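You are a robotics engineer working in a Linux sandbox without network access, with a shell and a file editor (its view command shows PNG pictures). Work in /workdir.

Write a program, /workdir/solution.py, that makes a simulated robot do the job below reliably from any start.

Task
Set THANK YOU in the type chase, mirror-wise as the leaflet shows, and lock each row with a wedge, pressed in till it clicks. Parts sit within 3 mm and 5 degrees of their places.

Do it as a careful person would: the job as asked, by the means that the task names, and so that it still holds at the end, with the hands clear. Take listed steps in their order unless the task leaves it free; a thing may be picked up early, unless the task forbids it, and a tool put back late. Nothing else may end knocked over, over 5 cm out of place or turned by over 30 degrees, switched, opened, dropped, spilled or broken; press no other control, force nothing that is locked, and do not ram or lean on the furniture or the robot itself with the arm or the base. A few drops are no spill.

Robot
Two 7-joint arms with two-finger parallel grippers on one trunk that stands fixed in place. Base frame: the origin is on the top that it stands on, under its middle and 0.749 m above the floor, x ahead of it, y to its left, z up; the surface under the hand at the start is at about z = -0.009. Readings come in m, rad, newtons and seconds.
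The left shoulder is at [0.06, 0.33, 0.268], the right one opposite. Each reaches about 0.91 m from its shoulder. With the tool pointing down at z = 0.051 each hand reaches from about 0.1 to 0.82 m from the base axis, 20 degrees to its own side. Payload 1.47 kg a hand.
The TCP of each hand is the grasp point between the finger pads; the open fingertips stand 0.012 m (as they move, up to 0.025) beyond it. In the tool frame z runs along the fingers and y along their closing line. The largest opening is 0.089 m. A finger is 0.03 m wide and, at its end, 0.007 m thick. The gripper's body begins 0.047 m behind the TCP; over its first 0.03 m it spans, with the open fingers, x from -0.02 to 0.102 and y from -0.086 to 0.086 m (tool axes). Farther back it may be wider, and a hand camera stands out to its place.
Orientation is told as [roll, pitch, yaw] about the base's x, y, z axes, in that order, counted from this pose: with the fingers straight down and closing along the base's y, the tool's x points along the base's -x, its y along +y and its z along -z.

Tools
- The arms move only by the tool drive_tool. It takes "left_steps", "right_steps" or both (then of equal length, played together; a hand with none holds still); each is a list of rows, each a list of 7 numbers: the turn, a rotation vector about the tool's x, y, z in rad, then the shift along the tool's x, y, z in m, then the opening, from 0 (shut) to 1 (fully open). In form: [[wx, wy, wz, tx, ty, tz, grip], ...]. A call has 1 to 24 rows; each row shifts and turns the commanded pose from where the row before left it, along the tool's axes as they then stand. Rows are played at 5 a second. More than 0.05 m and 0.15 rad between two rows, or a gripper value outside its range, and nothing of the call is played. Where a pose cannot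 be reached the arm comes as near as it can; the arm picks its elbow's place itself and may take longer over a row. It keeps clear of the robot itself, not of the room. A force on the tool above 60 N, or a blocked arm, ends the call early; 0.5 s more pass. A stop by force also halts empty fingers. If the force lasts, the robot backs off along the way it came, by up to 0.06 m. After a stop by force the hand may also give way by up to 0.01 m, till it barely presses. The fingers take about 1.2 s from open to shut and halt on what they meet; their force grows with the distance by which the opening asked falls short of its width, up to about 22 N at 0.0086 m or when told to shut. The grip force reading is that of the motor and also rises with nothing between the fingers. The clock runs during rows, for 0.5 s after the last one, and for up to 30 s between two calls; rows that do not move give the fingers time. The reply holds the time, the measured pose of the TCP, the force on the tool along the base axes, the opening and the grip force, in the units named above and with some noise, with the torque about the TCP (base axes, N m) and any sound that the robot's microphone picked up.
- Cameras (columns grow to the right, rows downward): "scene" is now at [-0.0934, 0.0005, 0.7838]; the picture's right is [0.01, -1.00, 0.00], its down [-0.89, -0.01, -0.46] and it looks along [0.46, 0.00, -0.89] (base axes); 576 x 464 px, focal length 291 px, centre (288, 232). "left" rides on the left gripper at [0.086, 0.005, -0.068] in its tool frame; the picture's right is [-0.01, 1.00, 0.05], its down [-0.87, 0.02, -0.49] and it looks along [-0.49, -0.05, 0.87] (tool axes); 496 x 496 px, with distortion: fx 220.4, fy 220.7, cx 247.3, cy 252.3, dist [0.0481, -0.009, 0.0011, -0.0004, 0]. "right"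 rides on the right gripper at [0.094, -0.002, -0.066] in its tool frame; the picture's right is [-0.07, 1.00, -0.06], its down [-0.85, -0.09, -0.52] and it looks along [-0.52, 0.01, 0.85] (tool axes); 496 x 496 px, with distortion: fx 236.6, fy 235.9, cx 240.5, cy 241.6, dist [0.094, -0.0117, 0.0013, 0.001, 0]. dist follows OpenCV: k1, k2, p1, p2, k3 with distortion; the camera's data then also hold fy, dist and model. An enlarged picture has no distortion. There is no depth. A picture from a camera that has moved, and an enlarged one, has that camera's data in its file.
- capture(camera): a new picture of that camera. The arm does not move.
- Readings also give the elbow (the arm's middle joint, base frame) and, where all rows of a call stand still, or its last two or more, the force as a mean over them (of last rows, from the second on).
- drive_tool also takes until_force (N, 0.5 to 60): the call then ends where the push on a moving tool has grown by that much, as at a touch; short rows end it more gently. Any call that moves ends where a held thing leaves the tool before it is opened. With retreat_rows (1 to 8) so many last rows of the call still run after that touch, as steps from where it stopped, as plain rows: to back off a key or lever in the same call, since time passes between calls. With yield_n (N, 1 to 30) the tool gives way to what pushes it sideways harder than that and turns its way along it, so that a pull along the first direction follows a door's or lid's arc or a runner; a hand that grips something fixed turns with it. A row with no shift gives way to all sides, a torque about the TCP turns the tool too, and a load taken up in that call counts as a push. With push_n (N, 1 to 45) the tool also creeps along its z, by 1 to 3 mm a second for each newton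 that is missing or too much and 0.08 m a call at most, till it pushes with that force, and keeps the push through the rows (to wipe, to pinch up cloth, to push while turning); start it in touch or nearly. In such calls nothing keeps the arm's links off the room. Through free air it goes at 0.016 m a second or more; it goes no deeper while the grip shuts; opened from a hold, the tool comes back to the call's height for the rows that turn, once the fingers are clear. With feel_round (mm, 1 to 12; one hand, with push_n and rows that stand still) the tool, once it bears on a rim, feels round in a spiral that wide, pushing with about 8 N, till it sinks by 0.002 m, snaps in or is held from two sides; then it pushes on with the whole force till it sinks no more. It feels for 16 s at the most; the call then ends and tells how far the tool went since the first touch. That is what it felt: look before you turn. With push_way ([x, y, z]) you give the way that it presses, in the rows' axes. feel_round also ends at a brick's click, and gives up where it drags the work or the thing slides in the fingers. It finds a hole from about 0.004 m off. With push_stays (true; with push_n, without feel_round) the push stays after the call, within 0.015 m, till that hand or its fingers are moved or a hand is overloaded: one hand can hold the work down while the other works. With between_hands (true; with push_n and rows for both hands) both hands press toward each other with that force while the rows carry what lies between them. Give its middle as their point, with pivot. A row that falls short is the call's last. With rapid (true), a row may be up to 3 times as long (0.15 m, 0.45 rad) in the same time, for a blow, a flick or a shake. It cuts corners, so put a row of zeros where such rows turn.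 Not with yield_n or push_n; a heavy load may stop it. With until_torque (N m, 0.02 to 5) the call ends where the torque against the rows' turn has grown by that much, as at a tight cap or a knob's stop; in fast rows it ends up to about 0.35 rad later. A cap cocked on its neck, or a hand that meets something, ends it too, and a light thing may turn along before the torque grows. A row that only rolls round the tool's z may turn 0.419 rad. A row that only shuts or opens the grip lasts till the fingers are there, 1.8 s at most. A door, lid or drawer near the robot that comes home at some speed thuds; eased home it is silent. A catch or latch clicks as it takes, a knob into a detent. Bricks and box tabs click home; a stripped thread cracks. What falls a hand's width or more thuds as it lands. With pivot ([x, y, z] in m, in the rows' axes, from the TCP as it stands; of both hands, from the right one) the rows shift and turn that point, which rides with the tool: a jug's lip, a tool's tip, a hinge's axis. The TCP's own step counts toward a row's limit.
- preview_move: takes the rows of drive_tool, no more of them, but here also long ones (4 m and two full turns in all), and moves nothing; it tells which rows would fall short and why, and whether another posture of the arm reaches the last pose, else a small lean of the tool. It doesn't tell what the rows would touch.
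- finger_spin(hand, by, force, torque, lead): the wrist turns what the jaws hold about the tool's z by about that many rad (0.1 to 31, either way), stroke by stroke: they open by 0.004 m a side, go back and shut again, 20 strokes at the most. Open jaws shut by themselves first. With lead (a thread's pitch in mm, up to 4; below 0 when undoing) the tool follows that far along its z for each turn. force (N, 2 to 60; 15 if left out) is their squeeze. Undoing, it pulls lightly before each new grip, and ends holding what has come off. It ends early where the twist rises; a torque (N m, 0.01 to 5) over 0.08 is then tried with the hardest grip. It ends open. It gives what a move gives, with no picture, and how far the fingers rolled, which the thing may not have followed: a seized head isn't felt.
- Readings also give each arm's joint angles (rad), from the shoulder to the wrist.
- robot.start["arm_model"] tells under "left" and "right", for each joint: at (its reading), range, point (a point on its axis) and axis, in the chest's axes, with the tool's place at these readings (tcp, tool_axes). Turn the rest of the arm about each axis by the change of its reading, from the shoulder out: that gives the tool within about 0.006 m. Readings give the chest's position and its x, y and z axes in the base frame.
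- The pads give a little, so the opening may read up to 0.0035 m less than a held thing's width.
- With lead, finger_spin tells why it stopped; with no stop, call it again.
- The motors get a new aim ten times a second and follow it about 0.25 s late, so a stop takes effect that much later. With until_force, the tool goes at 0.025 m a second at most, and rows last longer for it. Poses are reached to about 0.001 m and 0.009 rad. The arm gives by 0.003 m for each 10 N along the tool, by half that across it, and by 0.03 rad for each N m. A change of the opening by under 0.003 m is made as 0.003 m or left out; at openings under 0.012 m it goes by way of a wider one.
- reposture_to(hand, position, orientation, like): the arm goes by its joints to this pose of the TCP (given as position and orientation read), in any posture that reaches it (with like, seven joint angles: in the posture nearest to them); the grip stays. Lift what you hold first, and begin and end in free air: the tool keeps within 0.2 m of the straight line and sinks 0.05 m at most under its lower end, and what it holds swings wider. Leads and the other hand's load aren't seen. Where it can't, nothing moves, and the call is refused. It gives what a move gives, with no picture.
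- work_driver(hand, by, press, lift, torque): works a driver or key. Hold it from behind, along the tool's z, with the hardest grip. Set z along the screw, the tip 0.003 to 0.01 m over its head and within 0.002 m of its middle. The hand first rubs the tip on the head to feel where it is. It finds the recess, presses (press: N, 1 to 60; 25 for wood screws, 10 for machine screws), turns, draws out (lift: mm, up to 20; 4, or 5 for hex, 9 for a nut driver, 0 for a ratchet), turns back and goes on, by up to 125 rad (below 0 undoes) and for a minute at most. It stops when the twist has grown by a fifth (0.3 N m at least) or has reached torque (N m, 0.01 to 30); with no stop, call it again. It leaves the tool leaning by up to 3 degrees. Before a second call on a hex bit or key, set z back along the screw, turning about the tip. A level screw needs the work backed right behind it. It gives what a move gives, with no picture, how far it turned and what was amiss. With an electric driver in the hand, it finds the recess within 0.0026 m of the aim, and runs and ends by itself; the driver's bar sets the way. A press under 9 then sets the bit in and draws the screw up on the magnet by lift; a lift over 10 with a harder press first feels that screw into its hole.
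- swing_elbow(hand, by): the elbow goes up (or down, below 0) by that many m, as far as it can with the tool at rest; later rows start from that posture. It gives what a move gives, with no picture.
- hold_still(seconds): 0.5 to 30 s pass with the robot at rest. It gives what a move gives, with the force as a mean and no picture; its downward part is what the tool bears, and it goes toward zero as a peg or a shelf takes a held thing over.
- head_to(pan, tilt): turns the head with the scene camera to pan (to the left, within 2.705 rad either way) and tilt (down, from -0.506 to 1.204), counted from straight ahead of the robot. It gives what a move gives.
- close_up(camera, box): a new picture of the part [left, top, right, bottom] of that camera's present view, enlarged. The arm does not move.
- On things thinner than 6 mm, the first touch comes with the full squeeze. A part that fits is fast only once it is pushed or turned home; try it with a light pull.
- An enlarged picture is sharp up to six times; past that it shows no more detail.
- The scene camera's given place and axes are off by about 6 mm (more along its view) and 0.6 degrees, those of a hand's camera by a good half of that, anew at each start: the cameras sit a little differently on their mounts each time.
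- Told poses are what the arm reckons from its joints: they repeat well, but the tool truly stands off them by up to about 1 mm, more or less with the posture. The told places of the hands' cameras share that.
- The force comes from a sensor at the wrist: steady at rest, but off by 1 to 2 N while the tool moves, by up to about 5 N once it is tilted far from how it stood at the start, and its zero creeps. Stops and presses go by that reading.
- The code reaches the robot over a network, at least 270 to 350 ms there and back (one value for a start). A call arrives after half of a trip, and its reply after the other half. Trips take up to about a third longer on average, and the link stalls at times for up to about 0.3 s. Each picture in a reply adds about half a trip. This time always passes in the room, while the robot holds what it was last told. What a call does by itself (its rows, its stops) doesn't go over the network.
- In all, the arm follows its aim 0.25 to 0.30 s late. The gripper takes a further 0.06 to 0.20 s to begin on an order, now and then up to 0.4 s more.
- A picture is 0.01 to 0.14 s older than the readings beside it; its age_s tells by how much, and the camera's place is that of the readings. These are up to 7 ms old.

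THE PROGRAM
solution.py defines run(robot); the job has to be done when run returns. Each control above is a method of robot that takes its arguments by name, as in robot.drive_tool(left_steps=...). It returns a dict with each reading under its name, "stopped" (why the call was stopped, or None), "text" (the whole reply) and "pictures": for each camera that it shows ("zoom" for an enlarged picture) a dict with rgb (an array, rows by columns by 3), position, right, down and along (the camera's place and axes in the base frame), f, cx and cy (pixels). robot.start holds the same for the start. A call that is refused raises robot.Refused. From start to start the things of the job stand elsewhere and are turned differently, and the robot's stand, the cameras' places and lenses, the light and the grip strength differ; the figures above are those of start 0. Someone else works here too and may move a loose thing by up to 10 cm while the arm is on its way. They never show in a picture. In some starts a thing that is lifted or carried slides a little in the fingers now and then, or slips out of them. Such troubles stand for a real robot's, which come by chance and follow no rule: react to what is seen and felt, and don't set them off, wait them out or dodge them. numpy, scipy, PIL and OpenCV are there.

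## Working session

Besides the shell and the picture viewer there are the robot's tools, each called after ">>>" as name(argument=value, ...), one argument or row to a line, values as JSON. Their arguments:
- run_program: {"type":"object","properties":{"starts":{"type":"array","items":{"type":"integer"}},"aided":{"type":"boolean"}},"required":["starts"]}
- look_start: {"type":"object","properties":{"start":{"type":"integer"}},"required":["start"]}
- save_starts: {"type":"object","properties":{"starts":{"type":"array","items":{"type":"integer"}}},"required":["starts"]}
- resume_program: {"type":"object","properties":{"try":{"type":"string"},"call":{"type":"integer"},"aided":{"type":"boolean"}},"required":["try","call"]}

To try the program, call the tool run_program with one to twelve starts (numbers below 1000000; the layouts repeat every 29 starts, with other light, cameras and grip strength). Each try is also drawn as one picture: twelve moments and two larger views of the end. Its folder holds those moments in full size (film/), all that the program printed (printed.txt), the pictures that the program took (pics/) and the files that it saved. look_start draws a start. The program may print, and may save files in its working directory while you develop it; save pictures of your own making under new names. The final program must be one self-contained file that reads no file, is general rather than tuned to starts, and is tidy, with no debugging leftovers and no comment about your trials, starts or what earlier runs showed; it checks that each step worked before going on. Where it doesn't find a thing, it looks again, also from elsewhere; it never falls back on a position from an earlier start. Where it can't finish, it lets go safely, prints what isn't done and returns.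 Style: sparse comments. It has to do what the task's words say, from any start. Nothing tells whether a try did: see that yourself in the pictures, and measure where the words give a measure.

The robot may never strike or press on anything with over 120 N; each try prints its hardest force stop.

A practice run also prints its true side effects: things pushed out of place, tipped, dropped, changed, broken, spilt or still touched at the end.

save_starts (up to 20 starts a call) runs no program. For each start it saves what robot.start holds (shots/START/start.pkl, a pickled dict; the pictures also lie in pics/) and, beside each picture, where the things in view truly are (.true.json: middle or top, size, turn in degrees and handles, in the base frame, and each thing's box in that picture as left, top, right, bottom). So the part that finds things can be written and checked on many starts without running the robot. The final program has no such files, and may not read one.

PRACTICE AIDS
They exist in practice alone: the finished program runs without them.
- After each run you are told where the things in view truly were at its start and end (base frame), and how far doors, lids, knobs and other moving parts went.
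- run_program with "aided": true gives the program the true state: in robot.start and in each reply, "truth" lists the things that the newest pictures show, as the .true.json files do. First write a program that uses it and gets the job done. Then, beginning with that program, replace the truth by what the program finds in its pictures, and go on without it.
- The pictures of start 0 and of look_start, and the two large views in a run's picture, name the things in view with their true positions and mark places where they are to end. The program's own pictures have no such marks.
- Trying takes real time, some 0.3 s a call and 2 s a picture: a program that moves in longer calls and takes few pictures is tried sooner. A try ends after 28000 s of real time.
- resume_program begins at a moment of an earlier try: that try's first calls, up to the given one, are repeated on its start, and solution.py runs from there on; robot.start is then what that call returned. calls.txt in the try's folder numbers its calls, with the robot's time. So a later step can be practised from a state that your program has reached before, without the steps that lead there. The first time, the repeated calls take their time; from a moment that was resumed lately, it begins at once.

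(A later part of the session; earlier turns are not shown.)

View /workdir/runs/027_start23/film.png

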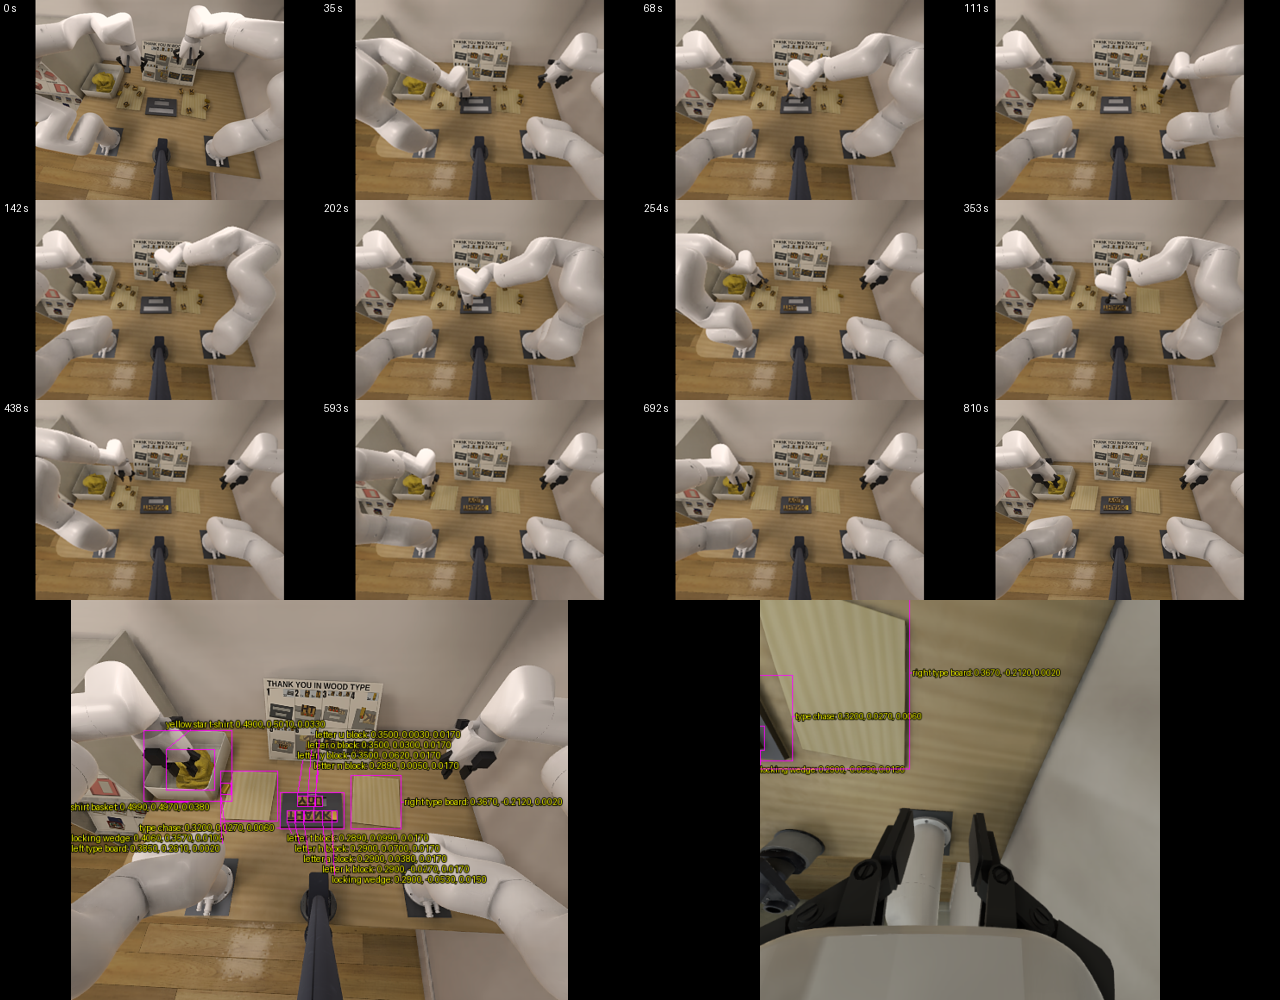

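```bash
cd /workdir; cp solution.py solution_final_027.py; cp -r src src_v6; cat src/f_room.py src/g_plan.py
```

```text
# ---------------------------------------------------------------- what is known of the room

TABLE = -0.005  # a first guess at the height of the work top
DOUBT = 0.02  # how far off the head camera may be before it is corrected
BOARD = 0.008  # thickness of the type boards
LEAFLET = np.array([0.42, 0.153, 0.265])  # a card that leans back from the middle of its foot
BASKET = np.array([0.25, 0.33, 0.092])
SHELF = 0.65  # the underside of the wall shelf
POST = rod((0, 0, 0), (-0.05, 0, 0.75), 0.052, 16)
HALF_TURN = Pose(R=rot(EZ * np.pi))


def upper_face(pose):
    axis = np.abs(pose.R[2]).argmax()
    return np.eye(3)[axis] * np.sign(pose.R[2, axis])


def face_up(face):
    return next(R for R in FACES if R[2] @ face > 0.9)


def tilt_of(pose):
    return np.arccos(min(1, np.abs(pose.R[2]).max()))


def upright(pose):
    return upper_face(pose)[2] > 0


def levelled(pose):
    return pose.moved(turn=swing(pose.R @ upper_face(pose), EZ)) if tilt_of(pose) < 0.08 else pose


def corner_gap(a, b):
    return np.where(np.minimum(a, b) > 0, np.hypot(a, b), np.maximum(a, b))


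class Part:
    def __init__(self, kind, scale, pose):
        self.kind, self.shape, self.pose = kind, shape_of(kind, scale), pose
        self.sure = False  # a hand's camera has shown what it is and which way up it lies
        self.examined = self.lost = False
        self.carries = 0
        self.seat = None  # its pose in the chase once it is set

    @property
    def box(self):
        return Box(self.pose, self.shape.half)

    def extent(self, direction):
        return np.abs(direction) @ self.shape.half


class Place:
    def __init__(self, row, index):
        self.row, self.index, self.kind = row, index, [*ROWS[row], WEDGE][index]
        self.part, self.clicks_before = None, 0
        self.clicked = self.blocked = False

    def seat(self, scale):
        """Rows run from the right end of their slot; the wedge goes in at the left end."""
        left, right, middle = SLOTS[self.row]
        before = sum(WIDTH[letter] + 0.2 for letter in ROWS[self.row][:self.index])
        x = left + 0.4 + WIDTH[WEDGE] / 2 if self.kind == WEDGE else right - before - WIDTH[self.kind] / 2
        return Pose(np.array([x, middle, -SLOT_DEPTH]) * scale * MM + shape_of(self.kind, scale).half * EZ)

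    def vacate(self):
        self.part.seat = None
        self.part, self.clicked = None, False

    @property
    def done(self):
        return self.part is not None and (self.kind != WEDGE or self.clicked)

    def __str__(self):
        return f"the {self.kind} of {ROWS[self.row]}"


class Room:
    def __init__(self):
        self.scale, self.table = 1.0, TABLE
        self.chase = self.leaflet = self.basket = self.wall = None
        self.doubt = DOUBT
        self.parts, self.flat_spots = [], []

    @property
    def loose(self):
        return [part for part in self.parts if part.seat is None]

    def move_chase(self, pose):
        self.chase = pose
        for part in self.parts:
            if part.seat is not None:
                part.pose = pose * part.seat

    def part_boxes(self, chase):
        """The parts, if the chase with those that are set stood at this pose."""
        return [part.box if part.seat is None else Box(chase * part.seat, part.shape.half) for part in self.parts]

    def frame_boxes(self):
        """The bars of the chase round its slots."""
        x, y, half = CHASE[0] / 2, CHASE[1] / 2, SLOT_WIDTH / 2
        (_, _, upper), (_, _, lower) = SLOTS
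        bars = [(-x, x, upper + half, y), (-x, x, lower + half, upper - half), (-x, x, -y, lower - half)]
        for left, right, middle in SLOTS:
            bars += [(-x, left, middle - half, middle + half), (right, x, middle - half, middle + half)]
        size = self.scale * MM / 2
        return [Box(self.chase * Pose(np.array([a + b, c + d, -CHASE[2]]) * size),
                    np.array([b - a, d - c, CHASE[2] - 1]) * size) for a, b, c, d in bars]

    def surfaces(self, point):
        """The heights of what a part may lie on there."""
        below = np.r_[point[:2], self.chase.p[2] - 2 * MM]
        if chase_box(self.chase, self.scale).distance(below) > 0:
            return [self.table, self.table + BOARD]
        in_slot = min(box.distance(below) for box in self.frame_boxes()) > 5 * MM
        return [self.chase.p[2], self.chase.p[2] - in_slot * SLOT_DEPTH * self.scale * MM]

    def ledges(self):
        """The free parts of the frame on either side of the short slot."""
        return [self.chase(np.array([x, -38, 0]) * self.scale * MM) for x in (-80, 80)]

    def find_large_things(self, view, wood):
        card = np.array([(-0.5, 1, 1), (-0.5, 0, 0), (0.5, 0, 0), (0.5, 1, 1)]) * LEAFLET
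        ahead = Pose((0.48, 0, self.table), rot(-EZ * np.pi / 2))
        lines = itertools.pairwise(card / (1, 3, 3))
        self.leaflet = fit_outline(view, wood, lines, ahead, (0.36, 0.18), 0.48) or self.leaflet
        if self.leaflet is None:
            return
        wood = np.where(covered(view, self.leaflet(card), 3), 1, wood)
        lines = [((-0.18, 0, 0), (0, 0, 0)), ((0, 0, 0), (0, 0.27, 0)), ((0, 0.295, 0.085), (-0.1, 0.295, 0.085))]
        if corner := fit_outline(view, wood, lines, self.leaflet * Pose((-0.37, -0.21, 0)), (0.18, 0.048), 0.096):
            self.basket = Box(corner * Pose(BASKET / (-2, 2, 2) + (0.004, -0.012, 0)), BASKET / 2)
        beside = Pose((0.2, -0.7, self.table), self.leaflet.R)
        self.wall = fit_outline(view, wood, [(0.4 * EY, -0.4 * EY)], beside, (0.24, 0), 0.096) or self.wall

    def open_ground(self, top):
        """Where a view shows the work top rather than a wall or one of the large things."""
        uv = np.dstack(np.indices(top.valid.shape)[::-1])[2::4, 2::4]
        gaps = [self.wide_gaps(top.ground(uv, self.table + z)) for z in (0.01, 0.05, 0.09)]
        free = np.min(gaps, axis=(0, 1)) > -self.doubt
        return top.valid & (cv2.resize(np.uint8(free), top.valid.shape[::-1], interpolation=cv2.INTER_NEAREST) > 0)

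    def find_flat_spots(self, top, hidden):
        ground, pixel = top.ground(np.dstack(np.indices(hidden.shape)[::-1]), self.table), top.pixel(EZ * self.table)
        busy = np.linalg.norm(cv2.GaussianBlur(top.edges(1.0), (0, 0), 1.5), axis=-1)
        busy += hidden | ~top.valid | (self.wide_gaps(ground).min(0) < 0.05)
        busy = cv2.GaussianBlur(cv2.dilate(busy, disc(0.032 / pixel)), (0, 0), 4)
        handy = (np.abs(ground[..., 0] - 0.32) < 0.2) & (np.abs(ground[..., 1]) < 0.36)
        self.flat_spots = [ground[v, u] for u, v in peaks_of((1 - busy) * handy, 0.04 / pixel, 0.6)[:12]]

    def wide_gaps(self, points):
        """Clearance from each of the walls, the shelf and the large things, whose places are known only roughly."""
        gaps = [max([0.55] + [part.pose.p[1] + 0.13 for part in self.parts]) - points[..., 1]]
        if self.leaflet is not None:
            (x, y, z), (w, d, h) = np.moveaxis(self.leaflet.local(points), -1, 0), LEAFLET
            gaps += [corner_gap(np.maximum((z * d - y * h) / np.hypot(d, h), z - h), np.abs(x) - w / 2),
                     0.2 - y, corner_gap(-0.21 - y, SHELF + self.doubt - points[..., 2])]
        if self.basket is not None:
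            gaps.append(self.basket.distance(points))
        if self.wall is not None:
            gaps.append(-self.wall.local(points)[..., 0] - 0.01)
        return np.array(gaps) - self.doubt

    def wide_gap(self, balls):
        return (self.wide_gaps(balls[:, :3]) - balls[:, 3]).min()

    def part_gap(self, balls, skip=()):
        return min([(part.box.distance(balls[:, :3]) - balls[:, 3]).min() for part in self.parts if part not in skip],
                   default=1.0)

    def chase_gap(self, balls):
        if self.chase is None:
            return 1.0
        return (chase_box(self.chase, self.scale).distance(balls[:, :3]) - balls[:, 3]).min()

    def floor_gap(self, balls):
        return min(self.chase_gap(balls), (balls[:, 2] - balls[:, 3]).min() - self.table - BOARD)


# ---------------------------------------------------------------- planning

HOVER = 0.06
OWN_GAP = 0.014  # the robot refuses to come closer to itself
EXTRA_MOVE = 3.0  # the cost of putting a part down and taking it anew

Reach = collections.namedtuple("Reach", "cost hover q")
Pick = collections.namedtuple("Pick", "cost arm grasp opening reach in_row")
Move = collections.namedtuple("Move", "cost part pick rest reach place")


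def tight(clearance, wanted):
    return 3 * max(0, 1 - clearance / wanted) ** 2


def stride(a, b):
    return np.abs(np.subtract(a, b) * (1, 1, 1, 1, 0.7, 0.7, 0.3)).max()


def cheapest(options, enough=0.0):
    best = None
    for option in filter(None, options):
        if best is None or option.cost < best.cost:
            best = option
        if best.cost <= enough:
            break
    return best


def grasp_at(part, tip, back, closing):
    """The tool's pose in the part's axes, with the middle of the fingertips at tip."""
    R = np.column_stack([np.cross(closing, -back), closing, -back])
    return Pose(tip + back * fingertip(2 * part.extent(closing)), R)


def setting_grasps(part):
    """By the ends, high enough to clear the frame, with no finger beside the neighbour."""
    tip = np.array([min(0, part.extent(EX) - FINGER - MM), 0,
                    (SLOT_DEPTH * part.shape.scale + 2.3) * MM - part.extent(EZ)])
    return [grasp_at(part, tip, EZ, closing) for closing in (EY, -EY)]


def turning_grasps(part, up):
    """Leaning so that the fingers clear both the face it lies on and the one it is to stand on."""
    clear = (1.5 if part.kind == WEDGE else 2.2) * MM
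    for new_up, (lean, cost), side in itertools.product((EX, -EX) if up[2] else (EZ,),
                                                        ((1.05, 0), (0.93, 0.6), (0.8, 1.5), (0.6, 2.0)), (1, -1)):
        tip = sum(a * (clear + FINGER * k - part.extent(a)) for a, k in ((up, np.sin(lean)), (new_up, np.cos(lean))))
        yield cost, grasp_at(part, tip, up * np.cos(lean) + new_up * np.sin(lean), side * np.cross(up, new_up)), new_up


def carrying_grasps(part, up):
    """Upright or leaning, over the middle or, to keep off something close by, over one end."""
    pad = np.array(lattice(np.arange(-15, 16, 2), [0], np.arange(-15, 0, 2), 0))[:, :3] * MM
    for along, lean, aside, depth in itertools.product([s * np.roll(up, k) for k in (1, 2) for s in (1, -1)],
                                                       (0, 0.26, 0.52, 0.79), (0, 0.008, 0.016, 0.022),
                                                       (0.016, 0.01, 0.005)):
        low = max(2.5 * MM - part.extent(up), part.extent(up) - depth - 0.01 * lean)
        corner = up * low + along * (FINGER * (1 - lean / 0.79) + aside)
        back = up * np.cos(lean) + along * np.sin(lean)
        tip = corner + FINGER * (up * np.sin(lean) - along * np.cos(lean))
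        for side in (1, -1):
            grasp = grasp_at(part, tip, back, side * np.cross(up, along))
            if (np.abs(tip + pad @ grasp.R.T) < part.shape.half - 1.5 * MM * np.abs(up)).all(1).mean() > 0.13:
                yield lean + 50 * aside + 0.008 / depth - 0.5, grasp, up


def finger_overlap(part, grasp):
    """How far the part reaches in between the fingers."""
    return fingertip(2 * part.extent(grasp.R[:, 1])) - Box(grasp.inv(), part.shape.half).corners()[:, 2].min()


def under_fingers(tool, opening):
    """Where something may lie that has stopped the fingers on their way down."""
    lowest = min((tool((x, 0, fingertip(opening))) for x in (-FINGER, FINGER)), key=lambda point: point[2])
    middle = Pose(lowest, rot(EZ * np.arctan2(-tool.R[0, 1], tool.R[1, 1])))
    return [Box(middle * Pose((0, side * (opening / 2 + 0.004), -0.01)), (0.04, 0.005, 0.0102)) for side in (1, -1)]


def way_out(tool, pose):
    """The direction in which the tool leaves a part, scaled to a unit rise."""
    way = pose.R @ upper_face(pose) - tool.R[:, 2]
    return way / max(way[2], 0.5)


class Planner:
    def __init__(self, arms, room):
        self.arms, self.room = arms, room
        self.failures, self.felt, self.blocks = [], [], []
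        self.parking = {}
        for name, arm in arms.items():
            pose = Pose((0.32, 0.38 * SIDE[name], 0.25), rot(EZ * np.pi) @ DOWN)
            self.parking[name] = Reach(0, pose, next(arm.postures(pose))[1])

    def arm_gaps(self, arm, q, opening, other_q=None, load=np.empty((0, 4))):
        """The arm's clearance from the robot itself, then from each large thing in the room."""
        other = self.arms[OTHER[arm.name]]
        fixed = np.vstack([POST, *other.balls(self.parking[other.name].q if other_q is None else other_q, OPEN)])
        upper, forearm, hand = arm.balls(q, opening)
        moving = np.vstack([forearm, hand, load])
        own = min(gap(hand, upper), gap(moving, fixed))
        return np.r_[own, (self.room.wide_gaps(moving[:, :3]) - moving[:, 3]).min(1)]

    def posture(self, arm, tool, hover, opening):
        best = None
        for awkward, q in arm.postures(tool):
            if best is not None and best.cost <= awkward:
                break
            above = arm.solve(hover, q)
            if above is None:
                continue
            gaps = np.array([self.arm_gaps(arm, angles, opening) for angles in (q, above)])
            own, wide = gaps[:, 0].min(), gaps[:, 1:].min()
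            if own > OWN_GAP and wide > 0:
                spare = np.minimum(q - arm.limits[:, 0], arm.limits[:, 1] - q).min()
                cost = awkward + tight(own - OWN_GAP, 0.015) / 2 + tight(wide, 0.02) + tight(spare, 0.25)
                best = cheapest([best, Reach(cost, hover, above)])
                if best.cost < 0.5:
                    break
        if best is None:
            return None
        failed = sum(who is arm and alike(pose, hover, 0.012, 0.15) for who, pose in self.failures)
        return best._replace(cost=best.cost + 1.5 * failed)

    def reach(self, arm, part, pose, grasp, opening, in_row=False):
        """What it costs to bring the open fingers round a part that lies at a pose."""
        tool, room = pose * grasp, self.room
        way = way_out(tool, pose)
        fingers, hand = placed(tool, finger_balls(round(opening, 3))), placed(tool, arm.hand_balls(opening))
        if room.floor_gap(hand) < 2 * MM or fingers[:, 2].min() < pose.p[2] - part.extent(pose.R[2]) + MM:
            return None
        swept = np.vstack([balls + np.r_[way * rise, 0] for balls in (fingers, hand) for rise in (0, 0.012)]
                          + [placed(tool, finger_balls(round(2 * part.extent(grasp.R[:, 1]), 3)))])
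        skip = [p for p in room.parts if p is part or in_row and p.seat is not None]
        near = min(room.part_gap(swept, skip), 3 * room.chase_gap(swept), room.floor_gap(hand))
        if near < 0.5 * MM or room.wide_gap(swept) < 0:
            return None
        reach = self.posture(arm, tool, tool.moved(way * HOVER), opening)
        felt = sum(any(box.distance(fingers[:, :3]).min() < 0 for box in boxes) for boxes in self.felt)
        return reach and reach._replace(cost=reach.cost + tight(near, 4 * MM) + 4 * felt)

    def pick(self, arm, part, pose, grasp, cost=0.0, in_row=False):
        for play, extra in ((0.011, 0), (0.006, 0.8)):
            opening = 2 * part.extent(grasp.R[:, 1]) + play
            if reach := self.reach(arm, part, pose, grasp, opening, in_row):
                far = np.linalg.norm(pose.p - arm.points[0])
                travel = 0.04 * np.abs(reach.q - arm.q).max() + 0.5 * far + 50 * max(0, far - 0.66)
                return Pick(cost + extra + reach.cost + travel, arm, grasp, opening, reach, in_row)
        return None

    def settings(self, part, place):
        """The ways to hold a part at its place, as (arm, grasp, its pose there, reach)."""
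        seat = self.room.chase * place.seat(self.room.scale)
        return [(arm, turn * grasp, seat * turn, reach)
                for arm in self.arms.values() for grasp in setting_grasps(part)
                if (reach := self.reach(arm, part, seat, grasp, 2 * part.extent(EY) + 0.006, in_row=True))
                for turn in (Pose(), HALF_TURN)[:1 + (part.kind in EITHER_WAY)]]

    def direct(self, part, pose, place, settings):
        return cheapest(Move(pick.cost + reach.cost + 0.06 * np.abs(reach.q - pick.reach.q).max(),
                             part, pick, rest, reach, place)
                        for arm, grasp, rest, reach in settings
                        if (pick := self.pick(arm, part, pose, grasp, in_row=alike(pose, rest, 0.012, 0.3))))

    def picks(self, part, pose, grasps):
        """Each arm's best few picks, each with the face that is to be up afterwards."""
        found, grasps = [], sorted(grasps(part, upper_face(pose)), key=lambda g: g[0])
        for arm in self.arms.values():
            own = []
            for cost, grasp, up in grasps:
                if len(own) == 4 and own[-1][0].cost < cost + 0.5:
                    break
                if pick := self.pick(arm, part, pose, grasp, cost):
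                    own = sorted(own + [(pick, up)], key=lambda p: p[0].cost)[:4]
            found += own
        return sorted(found, key=lambda p: p[0].cost)

    def spots(self, part, away):
        spots = [(0.0, p) for p in self.room.ledges()] + [(0.8, p + EZ * BOARD / 2) for p in self.room.flat_spots]
        for cost, point in spots:
            if away and np.linalg.norm(point - part.pose.p) < 0.06:
                continue
            free = self.room.part_gap(np.r_[point + EZ * 0.008, np.linalg.norm(part.shape.half)][None], [part])
            if free > MM:
                yield (2 - cost if away else cost) + tight(free, 0.006) / 3, point

    def put_downs(self, part, picks, onward, away=False):
        for spot_cost, point in sorted(self.spots(part, away), key=lambda s: s[0]):
            moves = []
            for yaw, (pick, up) in itertools.product(ANGLES[::6], picks):
                rest = Pose(point + EZ * part.extent(up), rot(EZ * (yaw + self.room.chase.yaw)) @ face_up(up))
                if reach := self.reach(pick.arm, part, rest, pick.grasp, pick.opening):
                    cost = pick.cost + reach.cost + spot_cost + 0.06 * np.abs(reach.q - pick.reach.q).max()
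                    moves.append(Move(cost, part, pick, rest, reach, None))
            best = None
            for move in sorted(moves, key=lambda m: m.cost):
                if best is not None and best.cost < move.cost + 0.6:
                    break
                if (further := onward(move.rest)) is not None:
                    best = cheapest([best, move._replace(cost=move.cost + further)])
            yield best

    def transfer(self, part, grasps, onward, away=False):
        picks = self.picks(part, part.pose, grasps)
        return cheapest(self.put_downs(part, picks, onward, away), picks[0][0].cost + 1.6) if picks else None

    def next_move(self, part, place):
        """Sets the part, or turns it up, or carries it to where that can be done, or clears a neighbour away."""
        seat = self.room.chase * place.seat(self.room.scale)
        needed = np.column_stack([Box(seat, part.shape.half * (0.6, 0.6, 1)).corners(), np.full(8, 0.014)])
        settings = self.settings(part, place)
        skip = [p for p in self.room.parts if p is part or p.seat is not None]
        if not settings or self.room.part_gap(needed, skip) < 0:
            return self.clearing(seat.p, part)

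        def onward(pose):
            if upright(pose):
                best = self.direct(part, pose, place, settings)
            else:
                best = cheapest(pick for pick, _ in self.picks(part, pose, turning_grasps))
            return best and best.cost

        move = None
        if upright(part.pose):
            move = self.direct(part, part.pose, place, settings)
        elif tilt_of(part.pose) < 0.05:
            move = self.transfer(part, turning_grasps, onward)
        if move is None or move.cost > EXTRA_MOVE:
            carry = self.transfer(part, carrying_grasps, onward)
            move = cheapest([move, carry and carry._replace(cost=carry.cost + EXTRA_MOVE - 1 + 2 * part.carries)])
        return move or self.clearing(part.pose.p, part)

    def clearing(self, point, spared):
        for part in sorted(self.room.loose, key=lambda p: np.linalg.norm(p.pose.p - point)):
            if part is not spared and np.linalg.norm(part.pose.p - point) < 0.08:
                if move := self.transfer(part, carrying_grasps, lambda pose: 0.0, away=True):
                    return move
        spared.lost = True
        raise Trouble(f"no way was found to bring the {spared.kind} to its place")

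    def viewpoint(self, arms, point, distance, eyes=()):
        """An arm and a reach that put its camera on a point, from another side than the given eyes."""
        options = []
        for arm, yaw, lean, farther in itertools.product(arms, ANGLES[::4], (0, 0.3, -0.3), (0, 0.05)):
            R = rot(EZ * yaw) @ DOWN @ rot(-EY * lean)
            camera = Pose(R=R) * arm.mount
            tool = Pose(point - camera((0, 0, distance + farther)), R)
            side = unit(-camera.R[:2, 2])
            repeat = sum(max(0, 0.4 + side @ unit((eye - point)[:2])) ** 2 for eye in eyes)
            travel = 0.05 * (3 - np.trace(arm.pose.R.T @ R)) + 0.3 * arm.parked
            travel += 2 * np.linalg.norm(point - arm.points[0])
            options.append((repeat + travel + abs(lean) + 10 * farther, arm, tool))
        best, owner = None, None
        for cost, arm, tool in sorted(options, key=lambda o: o[0]):
            if best is not None and best.cost < cost + 0.1:
                break
            reach = self.posture(arm, tool, tool, arm.width)
            if reach and (best is None or reach.cost + cost < best.cost):
                best, owner = reach._replace(cost=reach.cost + cost), arm
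        if best is None:
            raise Unreachable("no hand can look there")
        return owner, best

    def path_gaps(self, arm, q):
        """The clearances in a posture, as shares of what is wanted on the way."""
        tool, room, load = arm.forward(q)[0], self.room, np.empty((0, 4))
        if arm.part is not None:
            load = np.column_stack([Box(tool * arm.grasp.inv(), arm.part.shape.half).corners(), np.zeros(8)])
        gaps = self.arm_gaps(arm, q, arm.width, self.arms[OTHER[arm.name]].q, load)
        hand = np.vstack([finger_balls(round(arm.width, 3))[::4], arm.hand_balls(arm.width)])
        low = np.vstack([placed(tool, hand), load])
        from_block = min([np.abs(q - block)[:4].max() for who, block in self.blocks if who is arm], default=1)
        return np.r_[(gaps[0] - OWN_GAP + 0.004) / 0.012, (gaps[1:] + room.doubt / 2) / (0.02 + room.doubt / 2),
                     min(room.part_gap(low, [arm.part]), room.floor_gap(low)) / 0.012, from_block / 0.12 - 1]

    def eased(self, arm, q):
        """A posture close by that has more room."""
        for _ in range(4):
            q = min(np.clip(q + 0.08 * np.vstack([np.zeros(7), np.eye(7), -np.eye(7)]), *(arm.limits + (0.1, -0.1)).T),
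                    key=lambda angles: np.exp(-2 * np.minimum(self.path_gaps(arm, angles), 1.5)).sum())
        return q

    def detours(self, arm, reach):
        """Lists of postures through which the arm may go to a reach, the simplest first."""
        def lifted(pose, q, rise):
            return arm.solve(pose.moved(EZ * rise), q)

        def tucked(q):
            return np.array([q[0] + q[2], -0.6, 0, 2.65, 0, 1.09, q[6]])

        yield []
        for rise in (0.04, 0.11):
            first, last = lifted(arm.pose, arm.q, rise), lifted(reach.hover, reach.q, rise)
            yield from ([last], [first], [first, last])
        halfway = (arm.q + reach.q) / 2
        between = Pose((arm.pose.p + reach.hover.p) / 2, arm.forward(halfway)[0].R)
        yield from ([lifted(between.moved(EX * x), halfway, 0.03)] for x in (0, 0.08, -0.08, 0.16, -0.16))
        yield [lifted(arm.pose, arm.q, 0.23 - arm.pose.p[2])]
        leave, enter = self.eased(arm, arm.q), self.eased(arm, reach.q)
        yield from ([leave], [enter], [leave, enter])
        for middle in ([tucked(halfway)], [tucked(arm.q), tucked(reach.q)]):
            yield from (middle, [first, *middle, last], [leave, *middle, enter])
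        scatter = np.random.default_rng(0).normal(size=(60, 7)) * (0.25, 0.25, 0.1, 0.35, 0.3, 0.3, 0.5)
        yield from ([np.clip(q, *(arm.limits + (0.1, -0.1)).T)] for q in np.linspace(arm.q, reach.q, 60) + scatter)

    def route(self, arm, reach):
        """Stations through which the arm gets to a reach by its joints. It may be tight only near a tight end."""
        ends = [(q, self.path_gaps(arm, q)) for q in (arm.q, reach.q)]
        floor = np.minimum(0, np.min([gaps for _, gaps in ends], axis=0) - 0.25)

        def lack(q):
            gaps = self.path_gaps(arm, q)
            wanted = np.minimum(1, np.min([there + 2.5 * stride(q, end) for end, there in ends], axis=0))
            return ((wanted - gaps) / np.maximum(wanted, 0.3)).max() if np.all(gaps > floor) else np.inf

        @functools.cache
        def leg(a, b):
            worst = -np.inf
            for q in np.linspace(a, b, int(stride(a, b) / 0.05) + 3)[1:]:
                if (worst := max(worst, lack(q))) >= least:
                    break
            return worst

        best, least = None, np.inf
        for stations in self.detours(arm, reach):
            if all(q is not None for q in stations):
                worst = max(leg(tuple(a), tuple(b)) for a, b in itertools.pairwise([arm.q, *stations, reach.q]))
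                if worst < least:
                    best, least = stations, worst - 0.05
                if least < 0.1:
                    break
        if best is None:
            raise Trouble(f"no free way was found for the {arm.name} arm")
        self.lack = least + 0.05  #D
        return [Reach(0, arm.forward(q)[0], q) for q in best] + [reach]
```

```bash
cd /workdir; cat src/i_job.py; ls runs/027_start23/pics | grep png | tail -30; cat dev/log.py | head -80; cat dev/main.py; cat build.sh
```

```text
# ---------------------------------------------------------------- the job

class Compositor(Scout):
    def __init__(self, robot):
        super().__init__(robot)
        self.places = [Place(row, index) for row, word in enumerate(ROWS) for index in range(len(word) + 1)]
        self.prepared = False
        self.origin = None

    def work(self):
        setbacks = 0
        for _ in range(150):
            try:
                self.clear_hands()
                self.recover()
                if not self.prepared:
                    self.prepare()
                    self.prepared = True
                    self.search(BEHIND_ARMS, self.missing(), 0.7)
                place = next((place for place in self.places if not place.done), None)
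                if place is not None:
                    self.advance(place)
                    setbacks *= not place.done
                else:
                    for row in range(len(ROWS)):
                        self.check_set(self.filled(row))
                    return
            except (Trouble, np.linalg.LinAlgError, cv2.error) as trouble:
                note("TROUBLE", trouble)  #D
                self.planner.failures += [self.attempt] if self.attempt else []
                setbacks += 1
                if setbacks > 10 or self.bumps > 2:
                    print(f"Giving up: {trouble}.")
                    return

    def clear_hands(self):
        """Lifts the fingers off the work and takes what is still held back to where it lay."""
        for arm in self.arms.values():
            if arm.part is None and arm.opening < min(arm.width + 0.002, 0.01):
                self.grip(arm, max(arm.width + 0.008, 0.02))
            rise = self.room.table + 0.085 - arm.pose.p[2]
            if rise > 0.004:
                self.approach(arm, arm.pose.moved(EZ * rise), 15.0)
            if arm.part is not None:
                self.put_down(self.origin)

    def recover(self):
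        """Looks for what has gone astray."""
        room = self.room
        lost = [part for part in room.parts if part.lost]
        room.parts = [part for part in room.parts if not part.lost]
        if self.prepared and self.chase_lost:
            self.survey()
        for part in lost:
            self.suspects, self.dismissed = [], []
            self.search([part.pose.p], [part.kind], 0.6)

    def advance(self, place):
        room = self.room
        if place.part is not None:
            return self.press(place)
        if place.blocked and place.index:
            place.blocked = False
            return self.check_set(self.filled(place.row))
        parts = [part for part in room.loose if part.kind == place.kind]
        if not parts:
            return self.find(place.kind)
        seat = room.chase * place.seat(room.scale)
        part = min(parts, key=lambda p: np.linalg.norm(p.pose.p - seat.p) - upright(p.pose))
        move = self.planner.next_move(part, place) if part.sure else None
        part = move.part if move else part
        if not part.sure:
            return self.confirm(part)
        note("MOVE", part.kind, move.pick.arm.name, "set" if move.place else "put", move.cost, "pick", move.pick.cost, "lean", np.degrees(np.arccos(min(1, -move.pick.reach.hover.R[2, 2]))), "->", _ps(move.rest))  #D
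        if self.take(part, move.pick):
            return self.set_part(move) if move.place else self.put_down(move)

    def find(self, kind):
        self.survey()
        for points, least in ((BEHIND_ARMS, 0.7), (ALL_OVER, 0.5)):
            self.search(points, [kind], least)
        if kind in self.missing():
            raise Trouble(f"the {kind} was not found")

    def confirm(self, part):
        self.check_round(part, self.visit(part.pose.p, 0.19, 0.085)[1])
        if not part.sure:
            self.room.parts.remove(part)
            self.examine(part.pose)

    def take(self, part, pick):
        """Picks a part up. Gives False if a last look calls for another plan."""
        arm, planned = pick.arm, part.pose
        self.grip(arm, pick.opening)
        self.go(arm, pick.reach)
        self.check_round(part, self.look(arm, part.pose.p, 0.06))
        if not (part.sure and alike(planned, part.pose, 0.005, 0.12)):
            return False
        if not self.planner.reach(arm, part, part.pose, pick.grasp, pick.opening, pick.in_row):
            self.planner.failures.append(self.attempt)
            return False
        pose, tool = part.pose, part.pose * pick.grasp
        way = way_out(tool, pose)
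        if self.approach(arm, tool.moved(way * 0.025)) or self.touch(arm, tool):
            note("early touch", (arm.pose.p - tool.p) * 1e3, arm.force)  #D
            if finger_overlap(part, pose.inv() * arm.pose) < 5 * MM or arm.pose.p[2] - tool.p[2] > 0.007:
                self.planner.felt.append(under_fingers(arm.pose, pick.opening))
                raise Trouble(f"the fingers met something on the way to the {part.kind}")
            self.drive(arm, arm.aim.moved(way * MM))
        self.grip(arm, 0)
        closing = pick.grasp.R[:, 1]
        note("gripped", arm.width * 1e3, 2e3 * part.extent(closing), arm.force, (arm.pose.p - tool.p) * 1e3)  #D
        if not -4.5 * MM < arm.width - 2 * part.extent(closing) < 1.5 * MM:
            self.grip(arm, pick.opening)
            raise Trouble(f"the fingers did not close on the {part.kind}")
        offset = pose.local(arm.pose.p)
        arm.part, arm.grasp = part, Pose(offset - closing * (offset @ closing), pick.grasp.R)
        self.origin = Move(0, part, pick, pose, pick.reach, None)
        if self.touch(arm, arm.aim.moved(way * 0.012), 15.0):
            self.let_go(arm, pick.opening, pick.reach.hover)
            raise Trouble(f"the {part.kind} is stuck")
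        self.drive(arm, tool.moved(way * HOVER), 0.012)
        return True

    def see_held(self, arm):
        """Measures how the part sits in the fingers."""
        part = arm.part
        view = self.look(arm, part.pose.p, 0.04, masked=False)
        view.pose = arm.pose.inv() * view.pose
        covers = finger_boxes(Pose(), 2 * part.extent(np.round(arm.grasp.R[:, 1])))
        sliding, turning = (dict(freedom=np.array([0.006, 0.002, 0.006, 1e-4, turn, 1e-4]), covers=covers)
                            for turn in (1e-4, 0.3))
        held = arm.grasp.inv()
        pose, support = refine(part.shape, held, [view], **turning)
        if support < 0.78:
            slid = [held.moved((x, 0, z), EY * a) for x in (-0.004, 0, 0.004) for z in (-0.003, 0, 0.003, 0.006)
                    for a in (-0.25, 0, 0.25)]
            pose, _ = best_fit(part.shape, [pose] + slid, [view], reach=3.5 * MM, **turning)
            pose, support = refine(part.shape, pose, [view], **turning)
        if alike(pose, held, 1, 0.05):
            pose, _ = refine(part.shape, Pose(pose.p, held.R), [view], **sliding)
        note("held", (pose.p - held.p) * 1e3, np.degrees(rotvec(pose.R @ held.R.T)[1]), support)  #D
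        if support > 0.5:
            arm.grasp = pose.inv()
            part.pose = arm.pose * pose
        return support > 0.5

    def let_go(self, arm, opening, hover):
        part, arm.part = arm.part, None
        self.grip(arm, opening)
        self.drive(arm, arm.aim.moved(way_out(arm.pose, part.pose) * (hover.p[2] - arm.pose.p[2])), 0.015)

    def put_down(self, move):
        arm, part = move.pick.arm, move.part
        self.go(arm, move.reach)
        self.see_held(arm)
        tool = move.rest * arm.grasp
        if not alike(tool, move.rest * move.pick.grasp, 0.02, 0.12):
            tool = move.rest * move.pick.grasp
        if not self.approach(arm, tool.moved(EZ * 0.025)):
            self.touch(arm, tool.moved(-EZ * 0.02), 3.0)
        note("put", (arm.pose.p - tool.p) * 1e3, arm.force)  #D
        turned = upper_face(self.origin.rest) @ upper_face(move.rest) < 1
        part.carries, part.examined = 0 if turned else part.carries + 1, False
        part.pose = Pose((*part.pose.p[:2], move.rest.p[2]), move.rest.R)
        self.let_go(arm, move.pick.opening, move.reach.hover)

    def enter(self, arm, seat, nudge):
        """Lowers the held part into its slot, a letter a little apart from its neighbour. Tells whether it went in."""
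        part, chase = arm.part, self.room.chase
        tool = chase * seat * arm.grasp
        if placed(tool, finger_balls(0.034))[:, 2].min() < chase.p[2] - 0.3 * MM:
            raise Trouble(f"the {part.kind} sits badly in the fingers")
        entry = tool.moved(chase.R @ (0 if part.kind == WEDGE else -4, nudge, 0) * MM)
        if not self.approach(arm, entry.moved(EZ * (0.025 if arm.pose.p[2] > tool.p[2] + 0.02 else 0.013))):
            self.touch(arm, entry.moved(-EZ * 0.004))
        note("entry", nudge, chase.R.T @ (arm.pose.p - entry.p) * 1e3, chase.R.T @ arm.force)  #D
        if arm.pose.p[2] - tool.p[2] < (0.0055 if part.kind == WEDGE else 0.003):
            return True
        self.drive(arm, arm.aim.moved(EZ * 0.004))
        return False

    def set_part(self, move):
        arm, part, place, room = move.pick.arm, move.part, move.place, self.room
        seat = room.chase.inv() * move.rest
        self.go(arm, move.reach)
        place.clicks_before = self.clicks
        for nudges in ((0,), (0, 0.5, -0.5), (0, 0.9, -0.9, 0.3, -0.3, 1.4, -1.4)):
            if not self.see_held(arm):
                raise Trouble(f"the {part.kind} is not seen in the fingers")
            self.sight_chase(arm, [seat])
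            if any(self.enter(arm, seat, nudge) for nudge in nudges):
                break
            self.drive(arm, arm.aim.moved(EZ * (move.reach.hover.p[2] - 0.015 - arm.pose.p[2])), 0.012)
        else:
            place.blocked = True
            raise Trouble(f"the {part.kind} does not go into its slot")
        if part.kind == WEDGE:
            self.drive(arm, arm.aim.moved(-EZ * 0.02), 0.0015, until_force=10.0)
            place.clicked = self.clicks > place.clicks_before
            note("pushed", (room.chase.local(part.pose.p) - seat.p) * 1e3, arm.force, place.clicked)  #D
        else:
            goal = arm.aim.moved(room.chase.R @ (4.5, 0, 0.6) * MM)
            for _ in range(3):
                if not self.touch(arm, goal, 3.0) or (goal.p - arm.pose.p) @ room.chase.R[:, 0] < 1.2 * MM:
                    break
            note("slid", (room.chase.local(part.pose.p) - seat.p) * 1e3, room.chase.R.T @ arm.force)  #D
        self.let_go(arm, 2 * part.extent(EY) + 0.006, move.reach.hover)
        place.part, part.seat = part, seat
        self.check_set([place], arm)
        if place.index == len(ROWS[place.row]) - 1:
            self.check_set(self.filled(place.row))

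    def press(self, place):
        """Presses a wedge home with the shut fingertips, keeping them off its neighbour."""
        room, part = self.room, place.part
        seat, height = room.chase * place.seat(room.scale), part.extent(EZ) + fingertip(0)
        stands = [(cost, Pose((part.extent(EX) - half - 2.5 * MM, 0, height), rot(EZ * (yaw + turn)) @ DOWN))
                  for cost, half, yaw in ((0, 7 * MM, np.pi / 2), (2, FINGER, 0)) for turn in (0, np.pi)]
        best = cheapest(Pick(cost + reach.cost + 0.2 * np.abs(reach.q - arm.q).max(), arm, stand, 0, reach, True)
                        for arm in self.arms.values() for cost, stand in stands
                        if (reach := self.planner.posture(arm, seat * stand, seat * stand.moved(EZ * 0.05), 0.05)))
        if best is None:
            raise Trouble("no hand reaches the wedge")
        arm = best.arm
        self.go(arm, best.reach)
        self.grip(arm, 0)
        self.sight_chase(arm, [part.seat])
        tool = room.chase * place.seat(room.scale) * best.grasp
        touched = self.approach(arm, tool.moved(EZ * 0.015)) or self.touch(arm, tool.moved(-EZ * 0.004))
        note("press touch", (arm.pose.p - tool.p) * 1e3, arm.force, best.cost)  #D
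        if touched and arm.pose.p[2] - tool.p[2] < 0.009:
            self.push_home(arm, (2.0, 5.0, 9.0, 14.0, 20.0, 27.0, 36.0, 45.0))
        place.clicked = self.clicks > place.clicks_before
        self.drive(arm, arm.aim.moved(EZ * 0.05), 0.01)
        self.grip(arm, 0.05)
        self.check_set([place], arm)
        if not place.clicked:
            place.vacate()
            raise Trouble(f"{place} did not click")

    def filled(self, row):
        return [place for place in self.places if place.row == row and place.part is not None]

    def sight_chase(self, arm, seats):
        view = self.look(arm, self.room.chase(np.mean([seat.p for seat in seats], 0) * (0.8, 0.5, 0)), 0.118)
        self.fit_chase(view)
        return view

    def sits(self, place, views):
        """One view tells little of height and tilt, so it only tests whether the part may be down in its place."""
        part, wanted = place.part, self.room.chase * place.part.seat
        loose_wedge = part.kind == WEDGE and not place.clicked
        covers = [box for box in self.covers(part) if box.distance(wanted.p) < 0.04]
        views = [view for view in views if len(view.trace(part.shape, wanted, covers)[0]) > 35]
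        freedom = FREE if len(views) > 1 else FLAT if loose_wedge else SLIDING
        pose, support = refine(part.shape, wanted, views, freedom=freedom, covers=covers)
        off = wanted.local(pose.p) * (1, 1, 0.25 if loose_wedge else 0.8)
        note("check", part.kind, len(views), wanted.local(pose.p) * 1e3, np.degrees(rotvec(wanted.R.T @ pose.R)), support)  #D
        locked = self.filled(place.row)[-1].clicked
        return support > 0.62 and np.linalg.norm(off) < (2.8 if locked else 2.2) * MM and alike(wanted, pose, 1, 0.085)

    def check_set(self, places, arm=None):
        """Makes sure that the parts of these places sit in them; in doubt it looks from other sides too."""
        room, views = self.room, []
        for _ in range(3):
            if views or arm is None:
                arm, _ = self.visit(np.mean([room.chase(place.part.seat.p) for place in places], 0), 0.2, None, views)
            before = room.chase
            view = self.sight_chase(arm, [place.part.seat for place in places])
            for earlier in views:
                earlier.pose = room.chase * before.inv() * earlier.pose
            views.append(view)
            places = [place for place in places if not self.sits(place, views)]
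            if not places:
                return
        row = self.filled(places[0].row)
        for place in places if row[-1].clicked else row[row.index(places[0]):]:
            place.part.lost = not self.refit(place.part, view)
            place.vacate()
        raise Trouble(f"{places[0]} is not in its place")

    def release(self):
        """Lowers what is still held straight down till it bears, and lets go of it."""
        for arm in self.arms.values():
            if arm.part is not None:
                above = arm.aim
                self.approach(arm, above.moved(EZ * (self.room.table - above.p[2])))
                self.let_go(arm, arm.width + 0.012, above)

    def finish(self):
        for step in (self.clear_hands, self.release, lambda: self.park(*self.arms.values())):
            try:
                step()
            except Trouble as trouble:
                print(f"While clearing the hands: {trouble}.")
        undone = [str(place) for place in self.places if not place.done]
        print("Not done: " + ", ".join(undone) + "." if undone else "THANK YOU is set and both rows are locked.")


def run(robot):
    compositor = Compositor(robot)
    try:
        compositor.work()
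    finally:
        compositor.finish()
403_zoom.png
406_zoom.png
411_zoom.png
414_zoom.png
416_zoom.png
419_zoom.png
423_zoom.png
429_zoom.png
431_zoom.png
433_zoom.png
435_zoom.png
439_zoom.png
444_zoom.png
446_zoom.png
449_zoom.png
454_zoom.png
457_zoom.png
459_zoom.png
461_zoom.png
465_zoom.png
468_zoom.png
470_zoom.png
472_zoom.png
474_zoom.png
479_zoom.png
482_zoom.png
484_zoom.png
487_zoom.png
491_zoom.png
496_zoom.png


import pickle as _pk, time as _time, traceback as _tb
np.set_printoptions(precision=2, suppress=True, linewidth=170)
_NOTES = []
def note(*a):
    _NOTES.append(f"[{len(_Rec.calls)}] " + " ".join(f"{x:.2f}" if isinstance(x, (float, np.floating)) else str(x) for x in a))
def _ps(p):
    return "None" if p is None else f"{p.p*1e3} y{np.degrees(np.arctan2(-p.R[0,1],p.R[1,1])):.1f} t{np.degrees(np.arccos(np.clip(p.R[2,2],-1,1))):.1f}"
class _Rec:
    calls = []
    def __init__(s, robot): s._r = robot; s.start = robot.start; s.Refused = robot.Refused
    def __getattr__(s, name):
        def f(**k):
            try: r = getattr(s._r, name)(**k)
            except s.Refused as e:
                _Rec.calls.append((name, k, str(e))); note("REFUSED", name, e); raise
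            _Rec.calls.append((name, k, r))
            std = ("left_", "right_", "clock", "chest", "head", "left joints", "right joints")
            extra = [l for l in r["text"].splitlines() if not l.startswith(std)] if "clock" in r else []
            extra = [l for l in extra if "as much as was asked" not in l and not l.startswith(("stops so far", "hardest press"))]
            if extra: note(name, r["clock"], " | ".join(extra)[:230])
            return r
        return f
def _dump(robot):
    _pk.dump((robot.start, _Rec.calls), open("calls.pkl", "wb"))
    open("notes.txt", "w").write("\n".join(_NOTES) + "\n")
_run = run
def run(robot):
    rec = _Rec(robot)
    try: _run(rec)
    except Exception:
        note(_tb.format_exc()); print(_tb.format_exc()[-400:])
    print("calls", len(_Rec.calls), "cpu", round(_time.process_time()), "troubles", [n[:70] for n in _NOTES if "TROUBLE" in n][:6])
    _dump(robot)
#!/bin/bash
cd /workdir; cat src/*.py > lib.py; cat lib.py "$@" > solution.py
```

```bash
cd /workdir; ./build.sh dev/log.py dev/main.py; cat replay.py; cat t_plan.py | head -60
```

```text
"""python3 replay.py RUN_DIR [stop_at] : replays the recorded replies; import for J=replay(dir, n)"""
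import sys,pickle,subprocess,builtins,numpy as np
subprocess.run('cd /workdir; cat src/*.py dev/log.py > /tmp/devlib.$$; cmp -s /tmp/devlib.$$ devlib.py || { cp /tmp/devlib.$$ .dl.$$; mv .dl.$$ devlib.py; }; rm /tmp/devlib.$$',shell=True)
sys.path.insert(0,'/workdir')
import devlib as L
from devlib import *
from mont import mont
class Stop(BaseException): pass
class Fake:
    class Refused(Exception): pass
    def __init__(s,d,n):
        s.start,s.calls=pickle.load(open(f'/workdir/runs/{d}/calls.pkl','rb'));s.i=0;s.n=min(n,len(s.calls))
    def __getattr__(s,name):
        def f(**k):
            if s.i>=s.n: raise Stop('end')
            nm,kk,r=s.calls[s.i]
            if nm!=name: raise Stop(f'diverged at {s.i}: {name} vs recorded {nm}')
            s.i+=1
            if isinstance(r,str): raise s.Refused(r)
            return r
        return f
def replay(d,n=10**6):
    L._Rec.calls.clear();L._NOTES.clear()
    fake=Fake(d,n);J=Compositor(L._Rec(fake));J.fake=fake
    try: J.work()
    except Stop as e: print(e)
    return J
def draw(view,items,k=1):
    im=cv2.resize(np.where(view.valid[...,None],view.rgb[...,::-1],view.rgb[...,::-1]//2+np.uint8([60,0,0])),None,fx=k,fy=k,interpolation=cv2.INTER_CUBIC)
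    for it in items:
        _,uv,_,_=view.trace(it[0],it[1],it[2] if len(it)>2 else ())
        for u in uv: cv2.circle(im,tuple(np.round(((u+.5)*k-.5)*8).astype(int)),7,(0,255,0),-1,cv2.LINE_AA,3)
    return im
if __name__=='__main__':
    replay(sys.argv[1],*map(int,sys.argv[2:3]));print('\n'.join(L._NOTES[-int((sys.argv[3:] or [40])[0]):]))
"""kinematic dry run of the planner on true layouts: python3 t_plan.py starts..."""
from replay import *
import json,glob,time
def truth(s):
    T={}
    for k in range(s,100,29):
        for f in glob.glob(f'/workdir/shots/{k}/pics/*.true.json'):
            for t in json.load(open(f))['things']:
                if not any(u['name']==t['name'] and (t['name']!='locking wedge' or np.linalg.norm(np.subtract(u['centre'],t['centre']))<.02) for u in T.values()): T[len(T)]=t
    return list(T.values())
def setup(s):
    st=pickle.load(open(f'shots/{s}/start.pkl','rb'));T=truth(s);D={t['name']:t for t in T}
    arms={n:Arm(n,st) for n in SIDE};room=Room();P=Planner(arms,room);c=D['type chase']
    room.scale=c['size'][0]/.204;room.table=c['foot_top_z'][0];room.chase=Pose([*c['centre'][:2],room.table+.016*room.scale],rot(EZ*np.radians(c['yaw'])))
    l=D['type leaflet'];room.leaflet=Pose([*l['centre'][:2],room.table],rot(EZ*np.radians(l['yaw'])))*Pose((0,-.0965,0))
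    class R: start=st; Refused=Exception
    J=Compositor(R);room.basket,room.wall,room.doubt=J.room.basket,J.room.wall,.006
    for t in T:
        if 'block' in t['name'] or 'wedge' in t['name']:
            k=WEDGE if 'wedge' in t['name'] else t['name'][7].upper()
            R=rot(EZ*np.radians(t['yaw']))
            if t['tilt']>60: R=R@FACES[1]
            elif t['tilt']>3: R=R@rot(EX*np.radians(t['tilt']))
            p=Part(k,room.scale,Pose(t['centre'],R));p.sure=True;p.pose.p[2]=t['foot_top_z'][0]+p.extent(R[2]);room.parts.append(p)
        if 'type board' in t['name']:
            room.flat_spots+=[Pose([*t['centre'][:2],room.table],rot(EZ*np.radians(t['yaw'])))((x,y,0)) for x in(-.04,.04) for y in(-.05,.05)]
    return arms,room,P
def go(P,a,r,other=True):
    if other: o=P.arms[OTHER[a.name]];n=go(P,o,P.parking[o.name],False) if not np.allclose(o.q,P.parking[o.name].q) else 0
    n=len(P.route(a,r));a.q=r.q;a.pose=r.hover;return n
if __name__=='__main__':
  for s in map(int,sys.argv[1:]):
    arms,room,P=setup(s);t0=time.time();o=f'{s}:'
    for a in arms.values(): a.q=P.parking[a.name].q;a.pose=P.parking[a.name].hover;a.width=.045
    for pl in [Place(r,i) for r,w in enumerate(ROWS) for i in range(len(w)+1)]:
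        o+=' '+pl.kind[0]
        for it in range(6):
            ps=[p for p in room.loose if p.kind==pl.kind]
            if not ps: o+='-';break
            try:
                m=P.next_move(ps[0],pl);a=m.pick.arm;n1=go(P,a,m.pick.reach);a.part,a.grasp=m.part,m.pick.grasp;n2=go(P,a,m.reach);a.part=None
            except Trouble as e: o+=f'!!{e}';a.part=None;break
            lean=np.degrees(np.arccos(-m.pick.reach.hover.R[2,2]))
            o+=f"({m.part.kind[0] if m.part is not ps[0] else ''}{a.name[0]}{m.cost:.0f}{'' if m.place else f'/{lean:.0f}'}{'' if n1*n2==1 else f' {n1}{n2}'}{'F' if abs(m.pick.reach.q[4])>2 else ''})"
            m.part.pose=m.rest
            if m.place: m.part.seat=room.chase.inv()*m.rest;break
    print(o,f'{time.time()-t0:.0f}s',flush=True)
```

>>> run_program(
  starts=[23],
  aided=true,
)

```text
start 23: the program ran to its end; ended at 893 s after 492 calls; force stops 0; side effects: none; picture: runs/028_start23/film.png
truly, at the start (base frame, m): type chase middle [0.32, 0.027, 0.006], turned 91.0 degrees; letter t block middle [0.468, -0.117, 0.014], turned -82.0 degrees; letter h block middle [0.302, -0.17, 0.018], turned -77.0 degrees; letter a block middle [0.341, -0.296, 0.018], turned -129.0 degrees; letter n block middle [0.481, 0.318, 0.018], turned 66.0 degrees; letter k block middle [0.465, -0.196, 0.018], turned 94.0 degrees; letter y block middle [0.461, 0.246, 0.018], turned -1.0 degrees; letter o block middle [0.31, 0.282, 0.018], turned -138.0 degrees; letter u block middle [0.41, 0.204, 0.018], turned 67.0 degrees; locking wedge middle [0.406, 0.357, 0.01], turned 121.0 degrees; locking wedge middle [0.4, -0.312, 0.011], turned -97.0 degrees; type leaflet middle [0.642, -0.006, 0.13], turned -93.0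 degrees; left type board middle [0.385, 0.261, 0.002], turned -92.0 degrees; right type board middle [0.367, -0.212, 0.002], turned -97.0 degrees; yellow star t-shirt middle [0.49, 0.501, 0.033], its own corners (two of the hem, then the upper outer ends) [[0.491, 0.421, 0.003], [0.486, 0.494, 0.003], [0.59, 0.546, 0.003], [0.411, 0.449, 0.003]], the middle of its top edge [0.516, 0.584, 0.007], 21% lying open; shirt basket middle [0.499, 0.497, 0.038], turned -2.0 degrees
truly, at the end (base frame, m): type chase middle [0.32, 0.027, 0.006], turned 91.0 degrees; letter t block middle [0.289, 0.1, 0.017], turned 91.0 degrees; letter h block middle [0.289, 0.071, 0.017], turned -89.0 degrees; letter a block middle [0.29, 0.039, 0.017], turned 91.0 degrees; letter n block middle [0.29, 0.005, 0.017], turned 91.0 degrees; letter k block middle [0.29, -0.027, 0.017], turned 91.0 degrees; letter y block middle [0.35, 0.062, 0.017], turned 91.0 degrees; letter o block middle [0.35, 0.03, 0.017], turned 90.0 degrees; letter u block middle [0.351, 0.004, 0.017], turned 90.0 degrees; locking wedge middle [0.351, -0.018, 0.015], turned -90.0 degrees; locking wedge middle [0.291, -0.053, 0.015], turned 91.0 degrees; left type board middle [0.385, 0.261, 0.002], turned -92.0 degrees; yellow star t-shirt middle [0.49, 0.501, 0.033], its own corners (two of the hem, then the upper outer ends) [[0.491, 0.421, 0.003], [0.486, 0.494, 0.003], [0.59, 0.546, 0.003], [0.411, 0.449, 0.003]], the middle of its top edge [0.516, 0.584, 0.007], 21% lying open; right type board middle [0.367, -0.212, 0.002], turned -97.0 degrees; shirt basket middle [0.499, 0.497, 0.038], turned -2.0 degrees
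THANK YOU is set and both rows are locked.
calls 492 cpu 54 troubles ['[342] TROUBLE no way was found to bring the wedge to its place', '[354] TROUBLE no way was found to bring the wedge to its place', '[368] TROUBLE no way was found to bring the wedge to its place', '[381] TROUBLE no way was found to bring the wedge to its place', '[393] TROUBLE no way was found to bring the wedge to its place', '[404] TROUBLE no way was found to bring the wedge to its place']
```

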